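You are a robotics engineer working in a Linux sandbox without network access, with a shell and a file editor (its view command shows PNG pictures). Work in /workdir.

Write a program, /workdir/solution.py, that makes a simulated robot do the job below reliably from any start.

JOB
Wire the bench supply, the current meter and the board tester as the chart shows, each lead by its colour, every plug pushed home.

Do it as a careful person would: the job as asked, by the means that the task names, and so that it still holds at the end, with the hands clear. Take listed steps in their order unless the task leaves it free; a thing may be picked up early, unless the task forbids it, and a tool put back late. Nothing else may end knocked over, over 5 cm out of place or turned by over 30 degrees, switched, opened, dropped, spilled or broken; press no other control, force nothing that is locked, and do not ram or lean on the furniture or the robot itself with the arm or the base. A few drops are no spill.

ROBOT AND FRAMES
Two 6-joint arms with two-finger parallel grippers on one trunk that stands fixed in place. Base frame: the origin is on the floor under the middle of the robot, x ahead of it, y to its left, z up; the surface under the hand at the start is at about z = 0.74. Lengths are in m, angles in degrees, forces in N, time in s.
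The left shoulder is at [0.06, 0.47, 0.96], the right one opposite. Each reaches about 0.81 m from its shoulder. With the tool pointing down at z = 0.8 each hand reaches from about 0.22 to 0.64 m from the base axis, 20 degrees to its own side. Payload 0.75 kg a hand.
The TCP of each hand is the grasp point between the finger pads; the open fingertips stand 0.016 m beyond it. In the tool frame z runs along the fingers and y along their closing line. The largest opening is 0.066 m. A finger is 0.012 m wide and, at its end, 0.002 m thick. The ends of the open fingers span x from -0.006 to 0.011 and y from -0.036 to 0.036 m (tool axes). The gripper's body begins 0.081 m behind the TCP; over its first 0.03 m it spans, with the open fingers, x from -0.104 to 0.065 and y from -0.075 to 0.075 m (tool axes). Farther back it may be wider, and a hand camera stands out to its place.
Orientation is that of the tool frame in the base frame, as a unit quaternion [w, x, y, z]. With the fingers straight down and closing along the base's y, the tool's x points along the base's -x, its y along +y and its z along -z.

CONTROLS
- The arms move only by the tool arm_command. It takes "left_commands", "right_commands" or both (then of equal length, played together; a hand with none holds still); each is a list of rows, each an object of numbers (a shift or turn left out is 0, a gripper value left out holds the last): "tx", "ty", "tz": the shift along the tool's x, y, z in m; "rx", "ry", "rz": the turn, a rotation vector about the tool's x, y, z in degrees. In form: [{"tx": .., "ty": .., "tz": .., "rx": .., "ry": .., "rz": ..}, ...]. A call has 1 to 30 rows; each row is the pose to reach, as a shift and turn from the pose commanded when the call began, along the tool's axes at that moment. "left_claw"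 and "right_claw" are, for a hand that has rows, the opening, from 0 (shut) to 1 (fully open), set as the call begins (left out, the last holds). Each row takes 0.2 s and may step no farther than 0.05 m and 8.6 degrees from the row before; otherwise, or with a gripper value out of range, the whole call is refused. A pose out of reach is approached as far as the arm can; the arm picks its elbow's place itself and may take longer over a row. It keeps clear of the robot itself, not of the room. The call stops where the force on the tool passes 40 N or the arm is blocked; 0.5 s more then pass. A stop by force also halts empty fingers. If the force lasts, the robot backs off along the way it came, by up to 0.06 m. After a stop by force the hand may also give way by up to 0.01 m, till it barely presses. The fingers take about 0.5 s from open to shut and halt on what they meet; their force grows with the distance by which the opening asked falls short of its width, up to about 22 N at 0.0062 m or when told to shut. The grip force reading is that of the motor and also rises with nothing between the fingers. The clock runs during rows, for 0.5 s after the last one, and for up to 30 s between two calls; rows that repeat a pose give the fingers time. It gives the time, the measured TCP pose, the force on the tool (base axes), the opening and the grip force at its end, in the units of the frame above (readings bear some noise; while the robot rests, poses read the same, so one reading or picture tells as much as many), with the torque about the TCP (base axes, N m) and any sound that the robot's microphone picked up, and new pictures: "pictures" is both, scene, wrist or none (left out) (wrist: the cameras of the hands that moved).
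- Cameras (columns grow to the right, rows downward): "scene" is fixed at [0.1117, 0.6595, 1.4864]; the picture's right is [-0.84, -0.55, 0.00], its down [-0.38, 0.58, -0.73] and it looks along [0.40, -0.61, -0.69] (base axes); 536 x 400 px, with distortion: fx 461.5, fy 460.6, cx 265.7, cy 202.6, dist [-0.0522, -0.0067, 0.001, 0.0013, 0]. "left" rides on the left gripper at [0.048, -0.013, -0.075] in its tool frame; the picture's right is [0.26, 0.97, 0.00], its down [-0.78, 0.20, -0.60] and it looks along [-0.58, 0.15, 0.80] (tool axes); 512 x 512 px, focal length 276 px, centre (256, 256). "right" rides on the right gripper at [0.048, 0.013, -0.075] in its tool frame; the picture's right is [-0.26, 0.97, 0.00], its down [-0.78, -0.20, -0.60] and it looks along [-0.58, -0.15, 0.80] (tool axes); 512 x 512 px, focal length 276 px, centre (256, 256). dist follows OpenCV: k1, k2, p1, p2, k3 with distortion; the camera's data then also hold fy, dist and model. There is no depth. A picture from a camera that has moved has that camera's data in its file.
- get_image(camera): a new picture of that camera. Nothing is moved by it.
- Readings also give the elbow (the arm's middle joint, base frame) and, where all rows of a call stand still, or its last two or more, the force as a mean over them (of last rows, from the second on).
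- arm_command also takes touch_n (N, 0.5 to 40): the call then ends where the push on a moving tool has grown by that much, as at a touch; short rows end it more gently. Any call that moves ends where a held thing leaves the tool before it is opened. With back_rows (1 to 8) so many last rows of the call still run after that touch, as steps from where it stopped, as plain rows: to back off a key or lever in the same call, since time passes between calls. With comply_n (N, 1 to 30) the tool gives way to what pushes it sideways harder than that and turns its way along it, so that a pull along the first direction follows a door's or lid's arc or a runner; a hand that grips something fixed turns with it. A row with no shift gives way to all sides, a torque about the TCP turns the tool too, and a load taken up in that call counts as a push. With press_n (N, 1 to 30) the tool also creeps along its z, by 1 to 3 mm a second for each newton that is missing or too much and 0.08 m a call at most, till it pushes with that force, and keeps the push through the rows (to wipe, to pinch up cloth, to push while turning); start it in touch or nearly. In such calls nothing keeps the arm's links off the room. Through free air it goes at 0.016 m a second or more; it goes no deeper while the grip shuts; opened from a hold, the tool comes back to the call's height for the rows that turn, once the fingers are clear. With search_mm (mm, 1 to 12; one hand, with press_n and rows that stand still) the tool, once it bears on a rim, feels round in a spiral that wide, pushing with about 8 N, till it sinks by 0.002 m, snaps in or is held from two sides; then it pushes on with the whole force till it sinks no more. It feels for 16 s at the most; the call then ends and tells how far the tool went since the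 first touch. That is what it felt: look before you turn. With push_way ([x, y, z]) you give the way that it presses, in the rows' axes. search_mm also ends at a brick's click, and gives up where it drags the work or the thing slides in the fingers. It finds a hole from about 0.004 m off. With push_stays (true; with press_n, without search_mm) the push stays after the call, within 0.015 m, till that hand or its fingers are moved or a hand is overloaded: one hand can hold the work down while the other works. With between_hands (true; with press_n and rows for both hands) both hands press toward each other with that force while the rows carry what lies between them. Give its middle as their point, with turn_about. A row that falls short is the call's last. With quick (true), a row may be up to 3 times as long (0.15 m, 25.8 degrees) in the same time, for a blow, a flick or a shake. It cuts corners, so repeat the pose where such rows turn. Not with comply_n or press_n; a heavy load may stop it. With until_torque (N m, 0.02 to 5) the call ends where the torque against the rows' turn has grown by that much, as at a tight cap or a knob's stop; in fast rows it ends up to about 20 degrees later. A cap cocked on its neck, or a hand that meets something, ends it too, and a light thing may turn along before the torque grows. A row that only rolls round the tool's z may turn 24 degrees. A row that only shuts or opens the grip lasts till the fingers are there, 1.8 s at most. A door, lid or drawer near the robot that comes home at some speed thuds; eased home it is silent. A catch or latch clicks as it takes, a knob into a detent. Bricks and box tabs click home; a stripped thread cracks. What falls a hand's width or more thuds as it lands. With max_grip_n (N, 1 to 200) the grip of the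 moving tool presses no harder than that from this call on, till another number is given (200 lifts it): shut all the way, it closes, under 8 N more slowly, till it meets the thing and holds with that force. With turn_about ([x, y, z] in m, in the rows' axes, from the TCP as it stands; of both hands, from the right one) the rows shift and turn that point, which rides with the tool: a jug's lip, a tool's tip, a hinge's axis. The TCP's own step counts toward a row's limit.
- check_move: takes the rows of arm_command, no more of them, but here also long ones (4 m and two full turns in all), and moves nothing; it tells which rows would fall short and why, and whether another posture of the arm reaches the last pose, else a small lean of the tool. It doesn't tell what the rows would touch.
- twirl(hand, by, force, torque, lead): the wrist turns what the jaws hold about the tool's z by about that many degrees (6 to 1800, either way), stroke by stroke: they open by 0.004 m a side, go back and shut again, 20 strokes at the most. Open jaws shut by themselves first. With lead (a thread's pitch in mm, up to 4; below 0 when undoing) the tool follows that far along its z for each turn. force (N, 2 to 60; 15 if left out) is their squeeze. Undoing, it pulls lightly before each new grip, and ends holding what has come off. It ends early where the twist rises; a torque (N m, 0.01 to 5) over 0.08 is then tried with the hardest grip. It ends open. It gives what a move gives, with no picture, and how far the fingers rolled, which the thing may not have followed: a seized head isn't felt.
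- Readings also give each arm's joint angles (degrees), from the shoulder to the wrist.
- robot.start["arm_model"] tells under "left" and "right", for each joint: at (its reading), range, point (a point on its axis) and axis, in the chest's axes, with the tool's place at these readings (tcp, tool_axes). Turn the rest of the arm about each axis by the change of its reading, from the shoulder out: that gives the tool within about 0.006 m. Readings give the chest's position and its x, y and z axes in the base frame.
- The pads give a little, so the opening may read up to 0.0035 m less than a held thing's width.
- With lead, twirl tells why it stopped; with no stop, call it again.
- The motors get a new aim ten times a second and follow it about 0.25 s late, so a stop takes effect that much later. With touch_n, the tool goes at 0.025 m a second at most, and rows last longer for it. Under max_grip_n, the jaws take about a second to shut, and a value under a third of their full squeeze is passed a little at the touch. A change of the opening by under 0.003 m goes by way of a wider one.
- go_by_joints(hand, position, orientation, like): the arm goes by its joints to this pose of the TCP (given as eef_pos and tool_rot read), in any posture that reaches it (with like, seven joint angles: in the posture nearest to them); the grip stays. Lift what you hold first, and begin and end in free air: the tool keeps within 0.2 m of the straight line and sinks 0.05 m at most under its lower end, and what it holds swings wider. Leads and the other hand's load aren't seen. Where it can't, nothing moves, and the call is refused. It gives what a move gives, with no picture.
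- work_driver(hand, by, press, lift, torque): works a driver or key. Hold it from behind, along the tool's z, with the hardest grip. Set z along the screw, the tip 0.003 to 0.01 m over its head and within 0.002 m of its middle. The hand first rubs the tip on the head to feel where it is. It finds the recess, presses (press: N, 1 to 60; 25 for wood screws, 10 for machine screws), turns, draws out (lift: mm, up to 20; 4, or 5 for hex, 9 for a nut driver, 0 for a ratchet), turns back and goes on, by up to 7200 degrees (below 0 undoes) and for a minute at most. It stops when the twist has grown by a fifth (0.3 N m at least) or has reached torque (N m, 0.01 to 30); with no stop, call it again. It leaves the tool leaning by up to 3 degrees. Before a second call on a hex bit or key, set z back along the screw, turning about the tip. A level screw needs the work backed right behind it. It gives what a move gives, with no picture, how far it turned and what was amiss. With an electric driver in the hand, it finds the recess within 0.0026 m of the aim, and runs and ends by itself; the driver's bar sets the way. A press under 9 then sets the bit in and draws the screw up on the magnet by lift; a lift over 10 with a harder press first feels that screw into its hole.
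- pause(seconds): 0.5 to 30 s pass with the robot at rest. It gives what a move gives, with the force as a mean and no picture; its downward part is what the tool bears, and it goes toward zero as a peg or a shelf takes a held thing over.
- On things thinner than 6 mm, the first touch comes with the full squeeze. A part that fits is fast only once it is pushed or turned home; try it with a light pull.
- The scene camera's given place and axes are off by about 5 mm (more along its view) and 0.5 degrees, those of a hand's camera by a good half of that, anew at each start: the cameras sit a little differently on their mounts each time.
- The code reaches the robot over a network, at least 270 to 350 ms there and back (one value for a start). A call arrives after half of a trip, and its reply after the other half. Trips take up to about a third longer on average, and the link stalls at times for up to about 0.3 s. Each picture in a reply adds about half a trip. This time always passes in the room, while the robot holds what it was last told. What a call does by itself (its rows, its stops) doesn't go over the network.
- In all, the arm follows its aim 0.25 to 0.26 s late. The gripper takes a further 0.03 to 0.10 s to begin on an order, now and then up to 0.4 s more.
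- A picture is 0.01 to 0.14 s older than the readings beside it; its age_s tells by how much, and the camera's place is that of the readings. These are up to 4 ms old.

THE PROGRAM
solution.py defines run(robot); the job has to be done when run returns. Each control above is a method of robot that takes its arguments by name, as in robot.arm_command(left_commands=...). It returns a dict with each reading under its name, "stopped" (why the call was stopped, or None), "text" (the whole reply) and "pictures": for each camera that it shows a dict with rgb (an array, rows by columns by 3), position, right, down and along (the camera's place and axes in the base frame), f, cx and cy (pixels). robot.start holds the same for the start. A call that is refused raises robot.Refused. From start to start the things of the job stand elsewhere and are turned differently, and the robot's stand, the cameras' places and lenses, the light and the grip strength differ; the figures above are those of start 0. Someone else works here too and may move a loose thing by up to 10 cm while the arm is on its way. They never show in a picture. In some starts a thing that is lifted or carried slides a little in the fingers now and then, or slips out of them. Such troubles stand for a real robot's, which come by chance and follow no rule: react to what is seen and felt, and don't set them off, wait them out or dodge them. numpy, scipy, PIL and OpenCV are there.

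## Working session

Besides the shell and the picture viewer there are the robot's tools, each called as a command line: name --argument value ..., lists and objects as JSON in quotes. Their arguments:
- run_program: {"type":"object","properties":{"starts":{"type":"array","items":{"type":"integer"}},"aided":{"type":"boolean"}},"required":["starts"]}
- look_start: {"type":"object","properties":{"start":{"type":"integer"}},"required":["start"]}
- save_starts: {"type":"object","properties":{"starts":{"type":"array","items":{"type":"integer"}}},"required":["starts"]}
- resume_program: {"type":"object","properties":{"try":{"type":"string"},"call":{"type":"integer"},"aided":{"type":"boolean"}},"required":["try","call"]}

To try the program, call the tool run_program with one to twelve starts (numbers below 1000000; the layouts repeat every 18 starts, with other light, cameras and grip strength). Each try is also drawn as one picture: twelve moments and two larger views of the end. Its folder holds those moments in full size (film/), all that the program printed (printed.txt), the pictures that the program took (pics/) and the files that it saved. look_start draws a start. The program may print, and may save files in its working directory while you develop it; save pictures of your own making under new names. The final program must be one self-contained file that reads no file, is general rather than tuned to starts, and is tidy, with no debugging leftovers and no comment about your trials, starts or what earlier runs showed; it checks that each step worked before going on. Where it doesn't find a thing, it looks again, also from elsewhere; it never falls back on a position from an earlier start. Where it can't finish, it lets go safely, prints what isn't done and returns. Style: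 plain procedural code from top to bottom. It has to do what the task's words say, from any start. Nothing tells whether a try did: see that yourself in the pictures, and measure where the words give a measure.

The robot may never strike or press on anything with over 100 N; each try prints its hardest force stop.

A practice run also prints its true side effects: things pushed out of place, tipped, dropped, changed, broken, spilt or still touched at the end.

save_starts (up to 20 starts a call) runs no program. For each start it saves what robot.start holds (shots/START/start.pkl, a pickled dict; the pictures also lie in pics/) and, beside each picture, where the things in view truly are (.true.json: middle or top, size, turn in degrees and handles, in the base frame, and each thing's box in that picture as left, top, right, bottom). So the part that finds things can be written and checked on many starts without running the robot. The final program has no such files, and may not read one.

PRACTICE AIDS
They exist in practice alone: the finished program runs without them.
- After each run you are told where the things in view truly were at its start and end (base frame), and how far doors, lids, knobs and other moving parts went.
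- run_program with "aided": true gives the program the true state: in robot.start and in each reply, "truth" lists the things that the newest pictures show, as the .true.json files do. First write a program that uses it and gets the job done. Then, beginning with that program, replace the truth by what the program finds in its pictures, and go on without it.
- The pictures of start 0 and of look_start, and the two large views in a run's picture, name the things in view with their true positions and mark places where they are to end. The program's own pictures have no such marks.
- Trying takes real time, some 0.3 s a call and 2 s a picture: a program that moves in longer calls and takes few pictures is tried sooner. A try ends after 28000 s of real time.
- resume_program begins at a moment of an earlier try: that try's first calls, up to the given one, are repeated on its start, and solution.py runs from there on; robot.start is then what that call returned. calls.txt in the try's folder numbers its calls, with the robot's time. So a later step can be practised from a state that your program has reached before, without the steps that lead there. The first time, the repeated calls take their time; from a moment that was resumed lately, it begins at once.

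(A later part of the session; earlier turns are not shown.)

```bash
cd /workdir; cat parts/10_head.py parts/20_kin.py parts/50_motion.py
```

```text
"""Wires the current meter, the bench supply and the board tester with their five leads.

The hand cameras first find the three instrument fronts, which also serve to calibrate both arms.
Each plug is then looked for, gripped, measured in the fingers, pushed into its socket and checked.
Lengths are in metres and angles in degrees unless a name or a comment says otherwise.
"""
from itertools import permutations
from types import SimpleNamespace

import cv2
import numpy as np
from scipy.optimize import least_squares
from scipy.spatial.transform import Rotation

MM = 0.001
HANDS = ("left", "right")
SIDE = {"left": 1, "right": -1}
UP = np.array([0.0, 0.0, 1.0])
GREY = np.ones(3) / np.sqrt(3)

# The instruments: case colour, width of the dark panel, and each socket's lead colour and place
# (to the left of the panel's middle). The chart joins the two sockets of each colour.
BOXES = {
    "meter": ((190, 155, 50), 134 * MM, {"blue": 45 * MM, "red": 0.0, "yellow": -45 * MM}),
    "supply": ((130, 136, 139), 184 * MM, {"blue": 68 * MM, "red": 24 * MM, "black": -20 * MM, "white": -66 * MM}),
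    "tester": ((62, 90, 126), 134 * MM, {"yellow": 45 * MM, "black": 0.0, "white": -45 * MM}),
}
NEAR_BOXES = {"left": ("meter", "supply"), "right": ("tester", "supply")}
PAINT = {"blue": (60, 110, 200), "red": (205, 60, 55), "yellow": (230, 200, 50), "black": (50, 50, 52),
         "white": (205, 205, 200)}
SOCKET_HEIGHT = 44 * MM
PANEL_TOP, PANEL_BOTTOM = 23.9 * MM, -17.8 * MM
RING_RADIUS = 10.6 * MM
PLATE_HALF = (10.4 * MM, 6.45 * MM)

# A plug's metal, body and boot as cross-sections in mm: place along the plug, half width, half height and
# corner cut. x points to the tip and is zero at the shoulder, which meets the panel when the plug is home.
BOOT = [(-28, 3.5, 3.5, 2), (-38, 2.25, 2.25, 1.3)]
ROUND_BODY = [(0, 5.1, 5.1, 3), (-0.8, 5.9, 5.9, 3.45), (-24.8, 5.9, 5.9, 3.45), (-27.8, 4.5, 4.5, 2.6)]
FLAT_BODY = [(0, 6.8, 3.2, 1.1), (-1.1, 7.9, 4.3, 1.1), (-26.6, 7.9, 4.3, 1.1), (-27.7, 6.8, 3.2, 1.1)]
BANANA = [[(16, 0.8, 0.8, 0.5), (14, 2, 2, 1.2), (0, 2, 2, 1.2)], ROUND_BODY, BOOT]
BARREL = [[(10, 1.2, 1.2, 0.7), (7.8, 2.7, 2.7, 1.6), (0, 2.7, 2.7, 1.6)], ROUND_BODY, BOOT]
USB = [[(9, 5.3, 1.1, 0.4), (7.1, 6.5, 2, 0.5), (0, 6.5, 2, 0.5)], FLAT_BODY, BOOT]
PLUGS = {"black": BANANA, "red": BANANA, "white": USB, "blue": BARREL, "yellow": BANANA}
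MIDDLE = np.array([-14 * MM, 0, 0])
PINCH = np.array([-11 * MM, 0, 0])
# The colour step from the surroundings into a plug; zero stands for any step.
TINT = {"red": (1.3, -0.65, -0.65), "yellow": (0.7, 0.4, -1.1), "blue": (-1.0, -0.2, 1.2),
        "black": (-0.35, -0.35, -0.35), "white": (0, 0, 0)}

# How far from the panels the loop of a plugged lead may come to lie.
APRON = 0.16

OPEN_GAP, NUDGE_GAP = 66 * MM, 14 * MM
# How hard the joints pull toward their aim, in N m a radian, and how far the aim may lead the tool.
STIFFNESS = np.array([66.0, 265.0, 227.0, 57.0, 100.0, 100.0])
LONGEST_LEAD = 0.065

# One finger as convex parts in the tool frame; y is measured outward from its pad.
FINGER = [np.array(part) * MM for part in (
    [(7.8, 0, 16.2), (-1.6, 0, 16.2), (-25.5, 6.6, -49.8), (8.2, 1.9, 16.2), (18.5, 24, -34.8), (-1.6, 2, 16.2),
     (-14, 26, -45), (16, 7, -35)],
    [(x, y, z) for x, z in ((17, -35), (22, -40), (25, -46), (24.5, -53), (19, -60), (-25, -50), (-23, -58))
     for y in (6.8, 40)],
    [(x, y, z) for x in (-18, 19) for y in (7.5, 40) for z in (-59, -76)])]
# The rest of the hand, and the robot's own deck, as ranges of x, y and z in mm.
HAND_BLOCKS = [((-25, 25), (-75, 75), (-99, -71)), ((25, 66), (-26, 26), (-111, -66)),
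               ((-104, 25), (-50, 50), (-160, -88))]
DECK = ((-100, 175), (-700, 700), (700, 837))

# Looks at the fronts that calibrate an arm: the instrument (None for the one on the arm's side), how far the tool
# is aside of its middle, back from it and above it, and the tool's heading and pitch.
CLOSE_LOOKS = [("supply", 0.04, 0.12, 0.06, 30, 15), ("supply", 0.05, 0.07, 0.025, 0, 30),
               ("supply", 0, 0.08, 0.03, -45, 30), (None, 0, 0.1, 0.08, -75, 10), (None, 0, 0.06, 0.02, 0, 30),
               (None, 0, 0.07, 0.06, 0, 0), (None, 0, 0.09, 0.05, 55, 20)]

# The part of the table that is searched: its corner and its size in cells of 1 mm.
AREA_CORNER, AREA_CELLS = np.array([0.17, -0.6]), (450, 1200)
# Places over the table to look from (x, y, height, heading); each round is tried only while a plug is missing.
SURVEY_SPOTS = [[(0.25, 0.26, 0.19, 0), (0.25, 0.05, 0.19, 0), (0.25, -0.05, 0.19, 0), (0.25, -0.26, 0.19, 0)],
                [(0.39, y, 0.15, 0) for y in (0.36, 0.2, 0.06, -0.06, -0.2, -0.34)],
                [(0.27, y, 0.16, -90 * np.sign(y)) for y in (0.42, 0.26, 0.1, -0.1, -0.26, -0.42)]]


# ---------------------------------------------------------------- poses and arm geometry

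def turn(vector):
    """The rotation matrix of a rotation vector in degrees."""
    return cv2.Rodrigues(np.radians(np.asarray(vector, float)))[0]


def turn_between(a, b):
    """The rotation vector, along the axes of a, that turns a into b."""
    return Rotation.from_matrix(a.T @ b).as_rotvec(degrees=True)


def about_z(angle):
    c, s = np.cos(np.radians(angle)), np.sin(np.radians(angle))
    return np.array([[c, -s, 0], [s, c, 0], [0, 0, 1]])


def about_y(angle):
    c, s = np.cos(np.radians(angle)), np.sin(np.radians(angle))
    return np.array([[c, 0, s], [0, 1, 0], [-s, 0, c]])


def compose(a, b):
    """Poses are pairs of position and axes; this gives pose b, known in the frame of a, in the outer frame."""
    return a[0] + a[1] @ b[0], a[1] @ b[1]


def invert(a):
    return -a[1].T @ a[0], a[1].T


def place(pose, points):
    return points @ pose[1].T + pose[0]


def shifted(pose, shift):
    """The pose moved along its own axes."""
    return pose[0] + pose[1] @ shift, pose[1]


def heading(axes):
    return np.degrees(np.arctan2(axes[1, 0], axes[0, 0]))


def tool_axes(yaw, pitch, roll=0):
    """Fingers down, leaning forward by pitch, rolled about the forward line, which points along yaw."""
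    return about_z(yaw) @ turn([roll, 0, 0]) @ about_y(-pitch) @ np.diag([-1.0, 1.0, -1.0])


def arm_chain(hand, joints):
    """A point on each joint's axis, the axes, and the tool pose."""
    sign = -SIDE[hand]
    waist = about_z(sign * joints[0])
    upper = waist @ about_y(joints[1])
    fore = upper @ about_y(joints[2])
    rolled = fore @ about_z(sign * joints[3])
    tool = rolled @ about_y(joints[4]) @ about_z(sign * joints[5])
    shoulder = np.array([0.06, 0.47 * SIDE[hand], 0.96])
    elbow = shoulder + upper @ [0.06, 0, 0.3]
    wrist = elbow + 0.3 * fore[:, 2]
    tcp = wrist + 0.2 * tool[:, 2]
    axes = [sign * UP, waist[:, 1], waist[:, 1], sign * fore[:, 2], rolled[:, 1], sign * tool[:, 2]]
    return np.array([shoulder, shoulder, elbow, wrist, wrist, tcp]), np.array(axes), (tcp, tool)


def forward(hand, joints):
    return arm_chain(hand, joints)[2]


def inverse(hand, pose):
    """The joint angles for a tool pose; beyond reach, those of the stretched arm."""
    sign = -SIDE[hand]
    wrist = pose[0] - 0.2 * pose[1][:, 2] - [0.06, 0.47 * SIDE[hand], 0.96]
    upper, offset = np.hypot(0.06, 0.3), np.arctan2(0.06, 0.3)
    bend = np.arccos(np.clip((wrist @ wrist - upper ** 2 - 0.09) / (0.6 * upper), -1, 1))
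    lean = np.arctan2(np.hypot(*wrist[:2]), wrist[2]) - np.arctan2(0.3 * np.sin(bend), upper + 0.3 * np.cos(bend))
    waist = np.arctan2(wrist[1], wrist[0])
    m = (about_z(np.degrees(waist)) @ about_y(np.degrees(lean + bend))).T @ pose[1]
    return np.degrees([sign * waist, lean - offset, bend + offset, sign * np.arctan2(m[1, 2], m[0, 2]),
                       np.arccos(np.clip(m[2, 2], -1, 1)), sign * np.arctan2(m[2, 1], -m[2, 0])])


def read_pose(reply, hand):
    w, x, y, z = reply[hand + "_tool_rot"]
    return np.array(reply[hand + "_eef_pos"], float), Rotation.from_quat([x, y, z, w]).as_matrix()


# ---------------------------------------------------------------- moving

def joints_now(job, hand):
    return inverse(hand, read_pose(job.reply, hand))


def pose_now(job, hand):
    return true_pose(job.arms[hand], joints_now(job, hand))


def gap_now(job, hand):
    return job.reply[hand + "_finger_gap"]


def reachable(joints, leeway=0):
    """Inside the joint ranges, and away from the stretched elbow and the straight wrist."""
    return bool(np.all(joints >= np.subtract((-170, -95, 31, -150, 10, -168), leeway))
                and np.all(joints <= np.add((170, 63, 168, 150, 119, 168), leeway)))


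def with_position(hand, joints, position):
    """The same wrist angles, with the first three joints changed so that the tool is at position."""
    joints = joints.copy()
    for _ in range(4):
        points, axes, pose = arm_chain(hand, joints)
        step = np.linalg.lstsq(np.cross(axes[:3], pose[0] - points[:3]).T, position - pose[0], rcond=None)[0]
        joints[:3] += np.clip(np.degrees(step), -15, 15)
    return joints


def glide(hand, start, goal, stride=0.035):
    """Joint angles for the rows of a straight, eased move; the wrist joints turn evenly."""
    begin, end = forward(hand, start), forward(hand, goal)
    sweep = max(np.linalg.norm(turn_between(begin[1], end[1])), np.abs(goal - start).max())
    count = int(np.ceil(1.3 * max(np.linalg.norm(end[0] - begin[0]) / stride, sweep / 6, 0.1)))
    shares = np.arange(1, count + 1) / count
    shares -= 0.3 * np.sin(2 * np.pi * shares) / (2 * np.pi)
    return [with_position(hand, start + share * (goal - start), begin[0] + share * (end[0] - begin[0]))
            for share in shares]


def take_aim(job, hand):
    """Rows count from the last command, which is unknown at first and after a stop: this sets a known one."""
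    arm, now = job.arms[hand], joints_now(job, hand)
    aim = now + np.mean(slack(hand, now), axis=0)
    position, axes = forward(hand, aim)
    x, y, z, w = Rotation.from_matrix(axes).as_quat()
    try:
        job.reply = job.robot.go_by_joints(hand=hand, position=position.tolist(), orientation=[w, x, y, z],
                                           like=job.reply[hand + "_joint angles"])
        arm.aim, arm.aim_known = aim, not job.reply["stopped"]
    except job.robot.Refused:
        arm.aim = now


def send(job, hand, path, gap=None, picture=False):
    """Plays the rows that lead through these joint angles; tells whether they ran to their end."""
    arm = job.arms[hand]
    if not arm.aim_known:
        take_aim(job, hand)
    poses = [forward(hand, arm.aim)]
    for joints in path:
        pose, last = forward(hand, joints), poses[-1]
        shift, twist = pose[0] - last[0], turn_between(last[1], pose[1])
        count = int(max(np.linalg.norm(shift) / 0.045, np.linalg.norm(twist) / 8)) + 1
        poses += [(last[0] + shift * k / count, last[1] @ turn(twist * k / count)) for k in range(1, count + 1)]
    while len(poses) > 1:
        origin, rows = poses[0], []
        for position, axes in poses[1:31]:
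            twist = turn_between(origin[1], axes)
            rows.append(dict(zip(("tx", "ty", "tz", "rx", "ry", "rz"),
                                 np.r_[origin[1].T @ (position - origin[0]), twist].tolist())))
            if np.linalg.norm(twist) > 120:
                break
        poses = poses[len(rows):]
        order = {hand + "_commands": rows, "pictures": "wrist" if picture and len(poses) == 1 else "none"}
        if gap is not None:
            order[hand + "_claw"] = min(1.0, gap / OPEN_GAP)
        try:
            job.reply = job.robot.arm_command(**order)
        except job.robot.Refused as refusal:
            print("A move was refused:", refusal)
            job.reply = dict(job.reply, stopped="refused", heard=None)
        job.snaps += "snap" in str(job.reply.get("heard"))
        if job.reply["stopped"]:
            arm.aim, arm.aim_known = joints_now(job, hand), False
            return False
    arm.aim = path[-1]
    return True


def slack(hand, joints):
    """By how much each joint's aim must differ from its angle to turn it down, and to turn it up."""
    points = arm_chain(hand, joints)[0]
    reach = np.linalg.norm((points[3] - points[0])[:2])
    return (np.array([-0.08, 0.3 - 4.3 * reach, -0.65, -0.15, -0.1, -0.15]),
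            np.array([0.06, 0.15 - 1.15 * reach, -0.08, 0.15, 0.1, 0.15]))


def aim_for(job, hand, goal):
    """The joint angles to command so that the joints, with their weight and friction, come to rest at goal."""
    now = joints_now(job, hand)
    down, up = slack(hand, goal)
    lead = np.clip(job.arms[hand].aim - now, down - 0.5, up + 0.4)
    lead = np.where(np.abs(goal - now) > 2, (down + up) / 2, lead)
    lead = np.where(goal > now + 0.02, np.maximum(lead, up), lead)
    return goal + np.where(goal < now - 0.02, np.minimum(lead, down), lead)


def arrived(job, hand, pose):
    """An arm that falls short of a pose also leaves its command there."""
    arm = job.arms[hand]
    arm.aim_known &= bool(np.linalg.norm(pose_now(job, hand)[0] - pose[0]) < 0.015)
    return arm.aim_known


def go(job, hand, pose, gap=None, picture=False, stride=0.035):
    """A straight move to a true pose of the tool; tells whether it got there."""
    arm = job.arms[hand]
    path = glide(hand, arm.aim, aim_for(job, hand, joints_for(arm, pose)), stride)
    return send(job, hand, path + path[-1:] * 2, gap, picture) and arrived(job, hand, pose)


def set_gap(job, hand, gap):
    if not job.arms[hand].aim_known:
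        take_aim(job, hand)
    return send(job, hand, [job.arms[hand].aim] * 4, gap)


def settle(job, hand, position, tolerance):
    """Nudges the first three joints till the tool is at position; tells whether nothing stopped them."""
    arm = job.arms[hand]
    for _ in range(4):
        if np.linalg.norm(pose_now(job, hand)[0] - position) < tolerance:
            break
        goal = with_position(hand, joints_now(job, hand) + arm.offsets, position - arm.shift) - arm.offsets
        if not send(job, hand, [np.r_[aim_for(job, hand, goal)[:3], arm.aim[3:]]] * 2):
            return False
    return True


def look(job, hand):
    """The newest picture of this hand's camera; one is taken if the last reply holds none."""
    if hand not in job.reply.get("pictures", {}):
        send(job, hand, [job.arms[hand].aim], picture=True)
    return view_of(job, job.reply, hand)
```

```bash
cd /workdir; cat parts/62_plan.py parts/70_search.py
```

```text
# ---------------------------------------------------------------- keeping clear

def block(ranges):
    return np.array([(x, y, z) for x in ranges[0] for y in ranges[1] for z in ranges[2]]) * MM


def case_corners(name):
    half = BOXES[name][1] / 2 / MM + 2
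    return block(((0, 120), (-half, half), (-44, 28)))


def socket_pose(job, lead, name):
    return shifted(job.boxes[name], [0, BOXES[name][2][lead], 0])


def obstacles(job, spared=None):
    """The corners of the deck, the instruments and the plugs that sit in them."""
    things = [block(DECK)] + [place(pose, case_corners(name)) for name, pose in job.boxes.items()]
    things += [place(socket_pose(job, *socket), block(((-50, 0), (-8, 8), (-6, 6))))
               for socket in job.filled if socket != spared]
    return np.array(things)


def hand_parts(gap, finger=FINGER):
    return finger_parts(gap, finger) + [block(ranges) for ranges in HAND_BLOCKS]


def clearance(pose, parts, things):
    """At least how far the convex parts, carried at this pose, stay from all the things."""
    ways = block([(-1, 0, 1)] * 3)
    ways = np.vstack([ways, ways @ pose[1].T, np.cross(ways[:, None], pose[1].T).reshape(-1, 3)])
    lengths = np.linalg.norm(ways, axis=1)
    ways = (ways[lengths > 1e-6] / lengths[lengths > 1e-6, None]).T
    nearest = np.array([(place(pose, part) @ ways).min(axis=0) for part in parts])
    return (nearest[:, None] - (things @ ways).max(axis=1)).max(axis=2).min()


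def lowest(pose, parts):
    return place(pose, np.vstack(parts))[:, 2].min()


def feasible(job, hand, pose, gap, margin, spared=None):
    return (reachable(joints_for(job.arms[hand], pose))
            and clearance(pose, hand_parts(gap), obstacles(job, spared)) > margin)


def raised(pose, rise):
    return pose[0] + rise * UP, pose[1]


def route(job, hand, goal, parts):
    """Joint angles that lead to the goal joints clear of everything, as low and as straight as may be."""
    arm, things, start = job.arms[hand], obstacles(job), joints_now(job, hand)
    ends = [true_pose(arm, start), true_pose(arm, goal)]
    margin = min([0.012] + [clearance(pose, parts, things) - 0.002 for pose in ends])
    floor = min([job.table + 0.04] + [lowest(pose, parts) - 0.004 for pose in ends])
    detours = [[joints_for(arm, (np.array([0.35, y, job.table + 0.14]), tool_axes(0, 10)))]
               for y in ((ends[0][0][1] + ends[1][0][1]) / 2, 0.22 * SIDE[hand])]
    for detour in [[]] + detours:
        for height in job.table + np.array([0, 0.075, 0.1, 0.13, 0.17]):
            stops = [joints_for(arm, raised(pose, max(0, height - pose[0][2]))) for pose in ends]
            stops = [start, stops[0], *detour, stops[1], goal]
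            path = [joints for a, b in zip(stops, stops[1:]) if np.abs(a - b).max() > 0.01
                    for joints in glide(hand, a, b)]
            poses = [true_pose(arm, joints) for joints in path]
            if (all(reachable(joints, 6) for joints in path) and all(lowest(pose, parts) > floor for pose in poses)
                    and all(clearance(pose, parts, things) > margin for pose in poses)):
                return path or [goal]
    return None


def travel(job, hand, pose, gap=None, picture=False, load=()):
    """Takes the hand, with the parts in load, to a true pose by a clear way; tells whether it got there."""
    arm = job.arms[hand]
    if not arm.aim_known:
        take_aim(job, hand)
    goal = joints_for(arm, pose)
    path = route(job, hand, goal, hand_parts(max(gap or 0, gap_now(job, hand))) + list(load))
    if path is None:
        return False
    leads = np.linspace(arm.aim - joints_now(job, hand), aim_for(job, hand, goal) - goal, len(path) + 1)[1:]
    path = list(path + leads)
    return send(job, hand, path + path[-1:] * 2, gap, picture) and arrived(job, hand, pose)


# ---------------------------------------------------------------- choosing grips

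def grip_pose(lead, pitch, roll=0, depth=None):
    """The tool's pose in a plug's frame: the fingertips are just behind the shoulder, depth below the axis."""
    _, width, height = plug_size(lead)
    axes = tool_axes(0, pitch, roll)
    tips = np.vstack(finger_parts(width, [FINGER[0][[0, 1, 3, 5]]])) @ axes.T
    rise = -(depth or height / 2) - tips[:, 2].min()
    return np.array([-5.5 * MM - tips[:, 0].max(), -rise * np.tan(np.radians(roll)), rise]), axes


def table_grip(job, lead, plug, pitch, roll, lift=0.0):
    """A grip on a lying plug, its angles counted against the plug, with the lower fingertip lift above the table."""
    grip = grip_pose(lead, pitch, roll)
    upward = grip_frame(grip)[:, 2]
    rise = job.table + lift - lowest(compose(plug, grip), finger_parts(plug_size(lead)[1]))
    return grip[0] + upward * rise / (plug[1][2] @ upward), grip[1]


def grip_frame(grip):
    """The plug's axes once it has rolled to lie flat against the pads."""
    return np.c_[(1, 0, 0), grip[1][:, 1], np.cross((1, 0, 0), grip[1][:, 1])]


def approach_gap(lead):
    return plug_size(lead)[1] + 8 * MM


def over_plug(plug, grip, rise, back=0.0):
    """The tool's pose on its way down to a grip."""
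    return compose(shifted(plug, grip_frame(grip) @ (-back, 0, rise)), grip)


def hover_pose(plug, grip):
    return over_plug(plug, grip, 0.05, 0.015)


def can_grip(job, hand, lead, plug, grip, margin):
    gap, poses = approach_gap(lead), (compose(plug, grip), over_plug(plug, grip, 0.016), hover_pose(plug, grip))
    return (lowest(poses[0], hand_parts(gap, FINGER[1:])) > job.table + 7 * MM
            and all(feasible(job, hand, pose, gap, margin) for pose in poses))


def line_up(job, socket, roll, grip, back):
    """The tool's pose that holds a plug on its socket's axis, so far short of home."""
    return compose(compose(socket_pose(job, *socket), (np.array([-back, 0, 0]), turn([roll, 0, 0]))), grip)


def insertion_roll(job, hand, socket, grip):
    """The cost and the roll about its axis with which this hand best pushes a plug home, or None."""
    options = []
    for roll in (0,) if socket[0] == "white" else (0, -10, 10, -20, 20):
        poses = [line_up(job, socket, roll, grip, back) for back in (-0.002, 0.05, 0.1)]
        if all(feasible(job, hand, pose, approach_gap(socket[0]), 0, socket) for pose in poses):
            joints = np.array([joints_for(job.arms[hand], pose) for pose in poses])
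            cramped = max(0, 50 - joints[:, 2].min()) / 5 + max(0, 20 - joints[:, 4].min()) / 4
            options.append((abs(roll) / 10 + cramped, roll))
    return min(options, default=None)


def direct_grip(job, socket, plug):
    """The hand and the grip that take this plug from the table straight into the socket, or None."""
    lead, options = socket[0], []
    steepest = 18 if lead != "white" else 24 if abs(plug[1][2, 1]) > 0.5 else 12
    for hand in HANDS:
        for pitch in (30, 35, 25, 40, 20):
            insertion = insertion_roll(job, hand, socket, grip_pose(lead, pitch))
            for roll in sorted(range(-steepest, steepest + 1, 6), key=abs) if insertion else ():
                grip = table_grip(job, lead, plug, pitch, roll)
                if can_grip(job, hand, lead, plug, grip, 0.006):
                    cost = insertion[0] + abs(pitch - 30) / 5 + abs(roll) / 2
                    options.append(SimpleNamespace(cost=cost, hand=hand, grip=grip, direct=True))
                    break
    return min(options, key=lambda option: option.cost, default=None)


def lifting_grip(job, socket, plug, shallow):
    """The hand and the grip that at least lift this plug, or None; a shallow grip stays above the cables."""
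    lead = socket[0]
    hands = sorted(HANDS, key=lambda hand: -SIDE[hand] * (plug[0][1] + socket_pose(job, *socket)[0][1]))
    steepest = 16 if lead == "white" else 36
    for margin in (0.006, 0.003):
        for roll in sorted(range(-steepest, steepest + 1, 4), key=abs):
            slant = np.degrees(np.arcsin(plug[1][2, 1])) + roll
            lift = shallow * np.interp(abs(slant), (12, 24), (5.5, 2)) * MM
            for hand in hands:
                for pitch in (15, 5, 25, 35, -10, 45):
                    grip = table_grip(job, lead, plug, pitch, roll, lift)
                    if can_grip(job, hand, lead, plug, grip, margin):
                        return SimpleNamespace(hand=hand, grip=grip, direct=False)
    return None


# ---------------------------------------------------------------- getting to know the bench

def park(job, hand):
    return travel(job, hand, (np.array([0.28, 0.38 * SIDE[hand], job.table + 0.24]), tool_axes(0, 0)))


def use(job, hand):
    """Only one arm works over the bench at a time; the other one waits at its side."""
    if job.busy not in (hand, None):
        park(job, job.busy)
    job.busy = hand


def look_from(job, hand, pose, gap, margin=0.008):
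    """A picture from this pose, or None where the hand cannot go there."""
    if not feasible(job, hand, pose, gap, margin):
        return None
    use(job, hand)
    return look(job, hand) if travel(job, hand, pose, gap, picture=True) else None


def learn_arm(job, hand):
    """Looks at the instruments from many sides to calibrate this arm; tells whether it saw enough of them."""
    side, views = SIDE[hand], []
    for x, y, yaw in ((0.36, 0.16, 10), (0.38, 0.02, -5), (0.33, 0.28, 0), (0.3, 0.1, -15), (0.3, 0.2, 25)):
        if len(views) < 2 or not all(times_sighted(job, hand, name) for name in NEAR_BOXES[hand]):
            pose = np.array([x, y * side, job.table + 0.19]), tool_axes(yaw * side, 35)
            views += filter(None, [look_from(job, hand, pose, OPEN_GAP)])
            if len(views) > 1 and calibrate_mount(job.arms[hand], views):
                job.sightings = [sighting for sighting in job.sightings if sighting.hand != hand]
                for view in views:
                    learn_from(job, view)
    for name, aside, back, rise, yaw, pitch in CLOSE_LOOKS:
        box = job.boxes.get(name or NEAR_BOXES[hand][0])
        if box:
            position = place(box, np.array([0, aside * side, rise])) - back * box[1] @ about_z(yaw * side)[:, 0]
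            position -= max(0, box[1][:, 0] @ (position - box[0]) + 0.075 * (yaw != 0)) * box[1][:, 0]
            for step in range(6):
                pose = position + step * np.array([-0.01, 0.01 * side, 0]), box[1] @ tool_axes(yaw * side, pitch)
                view = look_from(job, hand, pose, OPEN_GAP)
                if view:
                    learn_from(job, view)
                    break
    return all(times_sighted(job, hand, name) >= 2 for name in NEAR_BOXES[hand])


def survey(job, leads, needed):
    """Looks over the table for the loose plugs of these leads, and on from elsewhere for those of the needed ones.

    A plug that is not seen again, as when a cable lies on it, is taken to be where it was. Gives the top views.
    """
    seen = {lead: [SimpleNamespace(pose=pose, sureness=0.65) for pose in job.lying[lead]] for lead in leads}
    near, flats = pose_now(job, job.busy)[0][1], []
    for spots, wanted in zip(SURVEY_SPOTS, (leads, needed, needed)):
        for x, y, height, yaw in sorted(spots, key=lambda spot: abs(spot[1] - near)):
            missing = any(sum(plug.sureness > 0.7 for plug in seen[lead]) < len(open_sockets(job, lead))
                          for lead in wanted)
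            pose = np.array([x, y, job.table + height]), tool_axes(yaw, 0)
            view = missing and look_from(job, "left" if y > 0 else "right", pose, OPEN_GAP)
            if view:
                flats.append(top_view(job, view))
                for lead in [lead for lead in leads if open_sockets(job, lead)]:
                    plugs = [plug for plug in find_plugs(job, view, lead, flats[-1]) if in_work_area(job, plug.pose)]
                    for plug in plugs:
                        plug.sureness *= 0.7 ** sum(kind == lead and apart(pose, plug.pose) < 0.03
                                                    for kind, pose in job.mistaken)
                    seen[lead] = distinct(seen[lead] + plugs)
    for lead in leads:
        job.lying[lead] = [level(job, lead, plug.pose) for plug in seen[lead][:len(open_sockets(job, lead))]]
    return flats


def in_work_area(job, plug):
    """On the table between the robot and the instruments, or beside them."""
    middle = place(plug, MIDDLE)
    return 0.18 < middle[0] < max(box[0][0] for box in job.boxes.values()) + 0.08 and abs(middle[1]) < 0.52


def sockets_of(lead):
    """The two sockets that the chart joins with this lead, from left to right."""
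    return [(lead, name) for name in BOXES if lead in BOXES[name][2]]


def open_sockets(job, lead):
    return [socket for socket in sockets_of(lead) if socket not in job.filled]


def covers(job, flat, upper, lower):
    """Whether a top view shows the lower lead's cable in two pieces, with the upper lead lying in the gap."""
    image, valid, origin = flat
    chords = [np.linspace(*(plug[0][:2] for plug in job.lying[lead]), 100) for lead in (lower, upper)]
    way = chords[0][-1] - chords[0][0]
    # Small shadows would pass for pieces of the black cable.
    shade, size = (0.5, 150) if lower == "black" else (0.05, 60)
    _, labels, stats, _ = cv2.connectedComponentsWithStats(np.uint8(likeness(lower, image, valid) > shade))
    pieces = [np.argwhere(labels == label) for label in np.flatnonzero(stats[:, cv2.CC_STAT_AREA] > size) if label]
    ends = [cells[np.argsort(cells @ way)[[0, -1]]] for cells in pieces]
    gaps = [(a[1] + b[0]) // 2 for a, b in permutations(ends, 2) if np.linalg.norm(a[1] - b[0]) < 25]
    filling = np.float32(valid & (image.min(axis=2) > 0.8)) if upper == "white" else likeness(upper, image, valid)
    filling = cv2.blur(filling, (3, 3))
    return any(filling[tuple(gap)] > 0.4 and all(np.linalg.norm(chord - origin - gap * MM, axis=1).min() < 0.035
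                                                 for chord in chords) for gap in gaps)


def lies_on(job, flats, upper, lower):
    """Whether one loose lead is seen to lie across another one; the white cable is too pale to show a gap."""
    return (lower != "white" and len(job.lying[upper] + job.lying[lower]) == 4
            and any(covers(job, flat, upper, lower) for flat in flats))
```

```bash
cd /workdir; ls runs | tail -30; python3 dev/ev.py 025_start225 | cut -c1-260 | tail -70
```

```text
023_start120
023_start125
023_start143
023_start161
023_start81
023_start89
024_start163
024_start168
024_start171
024_start172
024_start173
024_start174
024_start179
024_start189
024_start197
024_start215
024_start233
024_start251
025_start165
025_start178
025_start179
025_start181
025_start183
025_start189
025_start196
025_start207
025_start225
025_start243
025_start261
025_start269
bla,red,whi,yel,blu | 42 ~white LPDS | 63 ~red LPDLLPDS | 101 black-supp LHFLPDLPIp* | 151 black-test L-SLPIp* | 190 red-supply LPIp* | 222 red-meter LLHFLPDLPIp* | 273 white-supp LPIp* | 304 white-test LPIp* | 347 yellow-met LPIp* | 378 yellow-tes LLPIp* | 41
```

```bash
cd /workdir; cat dev/wrap.py; cat dev/build.py; cat dev/ev.py
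```

```text
# ---- dev wrapper
import pickle as _pickle, traceback as _traceback, time as _time
class _Tap:
    def __init__(s, robot):
        s._r = robot; s.start = robot.start; s.Refused = robot.Refused; s.log = [dict(robot.start, call=('start', {}), tag='')]
    def __getattr__(s, name):
        f = getattr(s._r, name)
        def g(**kw):
            if len(s.log) > 1 and _JOB: s.log[-1]['aim'] = {h: a.aim.copy() for h, a in _JOB[0].arms.items()}
            try: r = f(**kw)
            except s.Refused as e:
                _EV.append(f'{len(s.log)} REFUSED {name} {e}'); raise
            e = dict(r, call=(name, kw), tag=_STACK[-1] if _STACK else '')
            e['pictures'] = {k: dict(p, rgb=cv2.imencode('.png', p['rgb'])[1]) for k, p in r.get('pictures', {}).items()}
            if e['pictures'] and _JOB: e['state'] = _pickle.dumps(SimpleNamespace(arms=_JOB[0].arms, boxes=_JOB[0].boxes, table=_JOB[0].table, filled=_JOB[0].filled, lying=_JOB[0].lying, mistaken=_JOB[0].mistaken, snapped=_JOB[0].snapped))
            if r.get('stopped') or r.get('heard'): _EV.append(f"{len(s.log)} {'  '*len(_STACK)}! {r.get('heard') or ''} {r.get('stopped') or ''}")
            s.log.append(e)
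            return r
        return g
_JOB, _EV, _STACK, _TAP, _FITS = [], [], [], [], []
def roll_of(plug): return (np.degrees(np.arctan2(plug[1][2, 1], plug[1][2, 2])) + 90) % 180 - 90
def _fmt(x):
    if isinstance(x, tuple) and len(x) == 2 and isinstance(x[1], np.ndarray) and x[1].shape == (3, 3):
        return '(%.1f,%.1f,%.1f h%.0f t%.0f%s)' % (*(x[0] / MM), heading(x[1]), np.degrees(np.arcsin(np.clip(x[1][2, 0], -1, 1))), (' r%.0f' % roll_of(x)) * bool(abs(roll_of(x)) > 5))
    if isinstance(x, (float, np.floating)): return '%.1f' % (x / MM)
    if isinstance(x, tuple) and isinstance(x[0], str): return '-'.join(x)
    if isinstance(x, list): return '[' + ' '.join(map(_fmt, x)) + ']'
    if isinstance(x, SimpleNamespace) and hasattr(x, 'grip'):
        return '%s p%.0f r%.0f %s' % (x.hand, np.degrees(np.arcsin(x.grip[1][0, 2])), np.degrees(np.arcsin(x.grip[1][2, 1])), 'direct' if x.direct else 'FETCH')
    if isinstance(x, (SimpleNamespace, np.ndarray)): return ''
    return str(x)
def _trace(name, args=(), extra=None, quiet=False):
    f = globals()[name]
    def g(*a, **k):
        if quiet and _STACK[-1:] != ['take']: return f(*a, **k)
        n, at, nf = len(_TAP[0].log), len(_EV), len(_FITS)
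        head = f"{n} {'  '*len(_STACK)}{name} {' '.join(_fmt(a[i]) for i in args)}"
        _EV.append(head); _STACK.append(name)
        before = a[0].arms[a[1]].held if name == 'measure_held' else None
        try: r = f(*a, **k)
        finally: _STACK.pop()
        fits = ' '.join('%d/%.2f' % x for x in _FITS[nf:][-4:]) if name in ('look_again', 'pick_up', 'measure_held', 'inspect') else ''
        _EV[at] = f"{head} -> {_fmt(r)} {fits} {extra(a, before) if extra else ''}"
        return r
    globals()[name] = g
def _held(a, before):
    m = compose(invert(shifted(before, PINCH)), shifted(a[0].arms[a[1]].held, PINCH))
    return f"{(m[0] / MM).round(1)} {turn_between(np.eye(3), m[1]).round(1)}"
_fit_plug = fit_plug
def fit_plug(*a, **k):
    r = _fit_plug(*a, **k); _FITS.append((r.count, r.share)); return r
for _n, _a in (('learn_arm', (1,)), ('look_again', (3,)), ('pick_up', ()), ('nudge', (2,)), ('tow', (2,)), ('cable_beside', ()), ('take', (1,)), ('clear_apron', (1,)), ('push', ()), ('insert', ()), ('inspect', (2,)),
               ('grip_seated', ()), ('make_fast', (2,)), ('plug_in', (1,))): _trace(_n, _a)
_trace('survey', (1,), lambda a, _: ' '.join(_fmt(a[0].lying[l]) for l in a[1]))
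_lead_order = lead_order
def lead_order(job, flats):
    r = _lead_order(job, flats); _EV.append(f'{len(_TAP[0].log)} lead_order -> {_fmt(r)}'); return r
_trace('measure_held', (), _held)
_trace('put_down', (), lambda a, _: _fmt(a[0].lying[a[2][0]][-1:]))
_trace('close_on', (), lambda a, _: 'gap %.1f off %s' % (gap_now(a[0], a[1]) / MM, ((compose(invert(a[3]), pose_now(a[0], a[1]))[0] - a[4][0]) / MM).round(1)))
_trace('direct_grip', quiet=True); _trace('lifting_grip', quiet=True)
def _moan(name):
    f = globals()[name]
    def g(*a, **k):
        r = f(*a, **k)
        if not r: _EV.append(f"{len(_TAP[0].log)} {'  '*len(_STACK)}! {name} failed {_fmt(a[2]) if name == 'arrived' else ''} at {_fmt(pose_now(a[0], a[1]))}")
        return r
    globals()[name] = g
_moan('route'); _moan('arrived')
_run, _new_job = run, new_job
def new_job(robot):
    _JOB[:] = [_new_job(robot)]
    return _JOB[0]
def run(robot):
    tap = _Tap(robot); _TAP[:] = [tap]
    try:
        _run(tap)
    except Exception:
        print(_traceback.format_exc()[-1500:])
    finally:
        open('events.txt', 'w').write('\n'.join(_EV) + '\n')
        if _JOB: tap.log[-1]['aim'] = {h: a.aim.copy() for h, a in _JOB[0].arms.items()}
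        _pickle.dump(tap.log, open('log.pkl', 'wb'))
        if _JOB:
            print('snapped', len(_JOB[0].snapped), 'calls', len(tap.log), 'cpu', round(_time.process_time()))
            _JOB[0].robot = _JOB[0].reply = None; _pickle.dump(_JOB[0], open('job.pkl', 'wb'))
"""build.py [final | script.py]: writes solution.py"""
import glob,sys
s=''.join(open(f).read() for f in sorted(glob.glob('/workdir/parts/*.py')))
if sys.argv[1:]!=['final']:
    for f in sys.argv[1:]: s+='\n\n'+open(f).read()
    s+=open('/workdir/dev/wrap.py').read()
compile(s,'solution.py','exec')
open('/workdir/solution.py','w').write(s)
"""ev.py RUN [a b]: events; uneventful plug_ins are folded"""
import sys,re
T=open(f'/workdir/runs/{sys.argv[1]}/events.txt').read().split('\n')
if len(sys.argv)>2:
    for l in T:
        if re.match(r'\d+ +[a-z!R]',l) and int(sys.argv[2])<=int(l.split()[0])<=int(sys.argv[3]): print(re.sub(r',74\d\.\d| t-?0\b| -> None(?=\s*$)','',l)[:150].rstrip())
    sys.exit()
blocks=[]
for l in T:
    if not re.match(r'\d+ +[a-z!R]',l): continue
    if re.match(r'\d+ \S',l): blocks.append([])
    blocks[-1].append(l)
for b in blocks:
    head=b[0].split();code=''
    if head[1]=='learn_arm' and head[4]=='True' and len(b)==1: continue
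    if head[1]=='lead_order': print(','.join(w.strip('[]')[:3] for w in head[3:]),end=' | ');continue
    for l in b[1:]:
        w=l.split();res=l.split('->')[1].split()[0] if '->' in l else ''
        bad=res in('None','False')
        c={'look_again':'L','pick_up':'P','insert':'I','put_down':'D','survey':'S','inspect':'v','grip_seated':'G','push':'p','measure_held':'','lifting_grip':'F' if head[1]=='plug_in' or bad else '','close_on':'','direct_grip':'','make_fast':'','nudge':'N','tow':'T','cable_beside':'' if bad else 'H','take':''}.get(w[1],'?'+w[1])
        if w[1]=='!': c={'snap':'*','pop':'<pop>','thud':'<thud>','route':'<route>','arrived':'<arr>'}.get(w[2],'<stop>' if 'force' in l else '<blocked>' if 'blocked' in l else '<left>')
        if w[1]=='measure_held' and bad: c='m'
        if w[1]=='close_on' and bad: c='c'
        code+=c+('-' if bad and c and c not in 'DS' else '')
    if head[1]=='make_fast' and code=='v' or head[1] in('clear_apron','plug_in','survey') and not code: continue
    print(head[0],{'plug_in':'','clear_apron':'~','make_fast':'?'}.get(head[1],head[1])+head[2][:10],code[:150],end=' | ')
print()
```

```bash
cd /workdir; python3 dev/ev.py 025_start225; echo; grep -n "inspect" runs/025_start225/events.txt | cut -c1-170 | head -50
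```

```text
bla,red,whi,yel,blu | 42 ~white LPDS | 63 ~red LPDLLPDS | 101 black-supp LHFLPDLPIp* | 151 black-test L-SLPIp* | 190 red-supply LPIp* | 222 red-meter LLHFLPDLPIp* | 273 white-supp LPIp* | 304 white-test LPIp* | 347 yellow-met LPIp* | 378 yellow-tes LLPIp* | 415 blue-suppl LLPIp* | 444 blue-meter LLPIp* | 474 ?white-test vGpvGpvGpvGp | 549 ?white-test vGpvGpvGpvGp | 635 ?white-test vGpvGpvGpvGp | 725 ?white-test vGpvGpvGpvGp | 

2676:474   inspect white-tester -> (-1.4,0.3,0.0 h-0 t-1) 138/0.81 
2680:491   inspect white-tester -> (-1.2,0.2,0.0 h1 t-1) 138/0.79 
2684:506   inspect white-tester -> (-1.3,0.2,-0.0 h1 t-1) 138/0.78 
2688:523   inspect white-tester -> (-1.7,0.1,-0.0 h1 t0) 139/0.76 
2693:539   inspect black-tester -> (-0.1,0.1,0.0 h-0 t-0 r12) 125/0.60 
2695:540   inspect yellow-tester -> (0.3,0.5,0.1 h0 t-0 r12) 124/0.70 
2697:541   inspect white-supply -> (-0.1,-0.1,0.1 h0 t1) 138/0.96 
2699:542   inspect black-supply -> (-0.0,0.1,0.0 h0 t-0 r13) 125/0.65 
2701:543   inspect red-supply -> (0.3,-0.5,0.1 h-0 t-0 r-12) 118/0.77 
2703:545   inspect blue-supply -> (0.5,-0.6,0.1 h-0 t-0 r-13) 120/0.77 
2705:546   inspect yellow-meter -> (0.5,-0.4,0.1 h-0 t-0 r-10) 119/0.82 
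2707:547   inspect red-meter -> (0.8,-0.4,0.0 h-0 t0 r-13) 119/0.80 
2709:548   inspect blue-meter -> (0.5,-0.4,0.1 h1 t-0 r-9) 119/0.75 
2711:549   inspect white-tester -> (-1.5,0.1,-0.0 h1 t0) 138/0.79 
2715:570   inspect white-tester -> (-1.6,0.1,-0.1 h1 t-0) 139/0.78 
2719:590   inspect white-tester -> (-1.6,0.1,-0.1 h1 t-0) 139/0.79 
2723:606   inspect white-tester -> (-1.6,0.1,-0.1 h1 t-0) 139/0.82 
2728:625   inspect black-tester -> (-0.1,0.1,0.0 h-0 t-0 r11) 124/0.60 
2730:626   inspect yellow-tester -> (0.3,0.4,0.1 h0 t0 r7) 125/0.72 
2732:627   inspect white-supply -> (-0.1,-0.1,0.2 h-0 t1) 138/0.97 
2734:628   inspect black-supply -> (-0.0,0.1,0.0 h0 t-0 r11) 125/0.73 
2736:629   inspect red-supply -> (0.1,-0.5,0.1 h-0 t0 r-12) 118/0.78 
2738:631   inspect blue-supply -> (0.5,-0.6,0.1 h-0 t-0 r-13) 117/0.79 
2740:632   inspect yellow-meter -> (0.6,-0.5,0.1 h-0 t-0 r-11) 117/0.80 
2742:633   inspect red-meter -> (0.6,-0.3,0.0 h-0 t0 r-13) 118/0.79 
2744:634   inspect blue-meter -> (0.5,-0.4,0.1 h0 t-0 r-8) 119/0.75 
2746:635   inspect white-tester -> (-1.4,0.2,-0.0 h1 t-0) 138/0.78 
2750:654   inspect white-tester -> (-1.6,0.1,-0.0 h1 t-0) 139/0.78 
2754:674   inspect white-tester -> (-1.7,0.1,-0.1 h1 t0) 139/0.76 
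2758:693   inspect white-tester -> (-1.7,0.0,-0.1 h1 t-0) 139/0.76 
2763:715   inspect black-tester -> (-0.1,0.2,0.0 h0 t-0 r13) 125/0.64 
2765:716   inspect yellow-tester -> (0.2,0.3,0.1 h0 t-0 r10) 120/0.73 
2767:717   inspect white-supply -> (-0.1,-0.1,0.1 h0 t1) 138/0.96 
2769:718   inspect black-supply -> (-0.1,0.1,0.0 h0 t-0 r12) 125/0.64 
2771:719   inspect red-supply -> (0.2,-0.5,0.1 h-0 t-0 r-13) 117/0.78 
2773:721   inspect blue-supply -> (0.4,-0.4,0.1 h0 t-0 r-9) 119/0.81 
2775:722   inspect yellow-meter -> (0.5,-0.3,0.0 h0 t0 r-8) 119/0.82 
2777:723   inspect red-meter -> (0.8,-0.3,0.0 h-0 t0 r-11) 117/0.81 
2779:724   inspect blue-meter -> (0.3,-0.4,0.1 h1 t-1 r-8) 117/0.76 
2781:725   inspect white-tester -> (-1.4,0.1,-0.0 h1 t-0) 138/0.76 
2785:744   inspect white-tester -> (-1.6,0.1,-0.1 h1 t-0) 139/0.77 
2789:764   inspect white-tester -> (-1.7,0.1,-0.1 h1 t-0) 139/0.78 
2793:784   inspect white-tester -> (-1.5,0.2,-0.0 h1 t-0) 138/0.75 
2798:800   inspect black-tester -> (-0.2,0.1,0.0 h0 t0 r12) 124/0.62 
2800:801   inspect yellow-tester -> (0.2,0.2,0.0 h-0 t0 r5) 125/0.74 
2802:802   inspect white-supply -> (-0.1,-0.1,0.1 h0 t1) 139/0.96 
2804:803   inspect black-supply -> (-0.1,0.1,0.0 h0 t-0 r12) 126/0.65 
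2806:804   inspect red-supply -> (0.1,-0.5,0.1 h-0 t0 r-11) 121/0.78 
2808:806   inspect blue-supply -> (0.6,-0.6,0.1 h-0 t-0 r-12) 120/0.77 
2810:807   inspect yellow-meter -> (0.5,-0.4,0.1 h-0 t0 r-12) 120/0.78 
```

```bash
cd /workdir; cat > dev/t90.py <<'EOF'
"""inspection 'back' statistics over runs"""
import glob,re,sys,numpy as np,collections
D=collections.defaultdict(list)
for f in sorted(glob.glob('runs/02[1-5]_*/events.txt')):
    for l in open(f):
        m=re.match(r'(\d+) +inspect (\w+)-(\w+) -> \(([-\d.]+),([-\d.]+),([-\d.]+)',l)
        if m: D[m[2]].append((float(m[4]),f.split('/')[1],m[1],m[3]))
for k,v in D.items():
    a=np.array([x[0] for x in v]); print(k,len(a),np.percentile(a,[1,5,25,50,75,95,99]).round(1))
    print('   ',[x for x in v if x[0]<-0.8 and '225' not in x[1]])
EOF
python3 dev/t90.py
```

```text
white 158 [-1.7 -1.6 -0.7 -0.5 -0.1  1.9  2.1]
    [(-1.3, '023_start161', '568', 'supply'), (-0.9, '024_start179', '960', 'supply'), (-1.6, '025_start181', '872', 'supply')]
black 161 [-2.7 -0.6 -0.2 -0.1  0.1  2.7  2.8]
    [(-2.8, '022_start81', '210', 'supply'), (-2.6, '022_start81', '227', 'supply'), (-2.7, '022_start81', '244', 'supply'), (-2.7, '022_start81', '261', 'supply'), (-3.2, '022_start81', '574', 'supply'), (-1.1, '024_start189', '1588', 'supply')]
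yellow 180 [-2.8 -2.5 -0.2  0.   0.2  0.5  0.6]
    [(-2.5, '024_start189', '661', 'meter'), (-2.5, '024_start189', '676', 'meter'), (-2.5, '024_start189', '695', 'meter'), (-2.4, '024_start189', '711', 'meter'), (-2.8, '024_start189', '884', 'meter'), (-2.1, '024_start189', '901', 'meter'), (-2.6, '024_start189', '917', 'meter'), (-2.2, '024_start189', '935', 'meter'), (-2.3, '024_start189', '1086', 'meter'), (-2.3, '024_start189', '1106', 'meter'), (-2.4, '024_start189', '1125', 'meter'), (-2.5, '024_start189', '1144', 'meter'), (-3.5, '024_start189', '1651', 'meter'), (-2.6, '024_start189', '1668', 'meter'), (-2.5, '024_start189', '1685', 'meter'), (-2.3, '024_start189', '1704', 'meter'), (-2.7, '024_start189', '2085', 'meter'), (-2.8, '024_start189', '2106', 'meter'), (-2.8, '024_start189', '2126', 'meter'), (-2.7, '024_start189', '2145', 'meter'), (-2.9, '025_start181', '479', 'tester'), (-2.2, '025_start181', '498', 'tester'), (-1.8, '025_start181', '576', 'meter')]
red 163 [-1.  -0.4 -0.1  0.   0.1  0.5  0.8]
    [(-6.5, '021_start64', '180', 'meter'), (-0.9, '024_start189', '842', 'supply'), (-1.1, '024_start189', '1005', 'supply')]
blue 175 [-2.6 -1.3 -0.1  0.   0.2  0.5  2.4]
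    [(-1.2, '023_start81', '513', 'supply'), (-1.6, '023_start81', '534', 'supply'), (-3.5, '023_start81', '544', 'supply'), (-2.7, '023_start81', '564', 'supply'), (-1.0, '024_start179', '1037', 'meter'), (-2.2, '024_start189', '844', 'supply'), (-1.2, '024_start189', '864', 'supply'), (-1.3, '024_start189', '1025', 'supply'), (-1.5, '024_start189', '1041', 'supply'), (-1.3, '024_start189', '1057', 'supply'), (-1.9, '024_start189', '1072', 'supply'), (-2.5, '024_start189', '1608', 'supply'), (-1.2, '024_start189', '1629', 'supply'), (-1.0, '024_start189', '1649', 'supply'), (-2.1, '024_start189', '2013', 'supply'), (-1.2, '024_start189', '2031', 'supply'), (-1.2, '024_start189', '2050', 'supply'), (-1.2, '024_start189', '2067', 'supply'), (-0.9, '025_start181', '573', 'supply'), (-1.0, '025_start181', '927', 'supply')]
```

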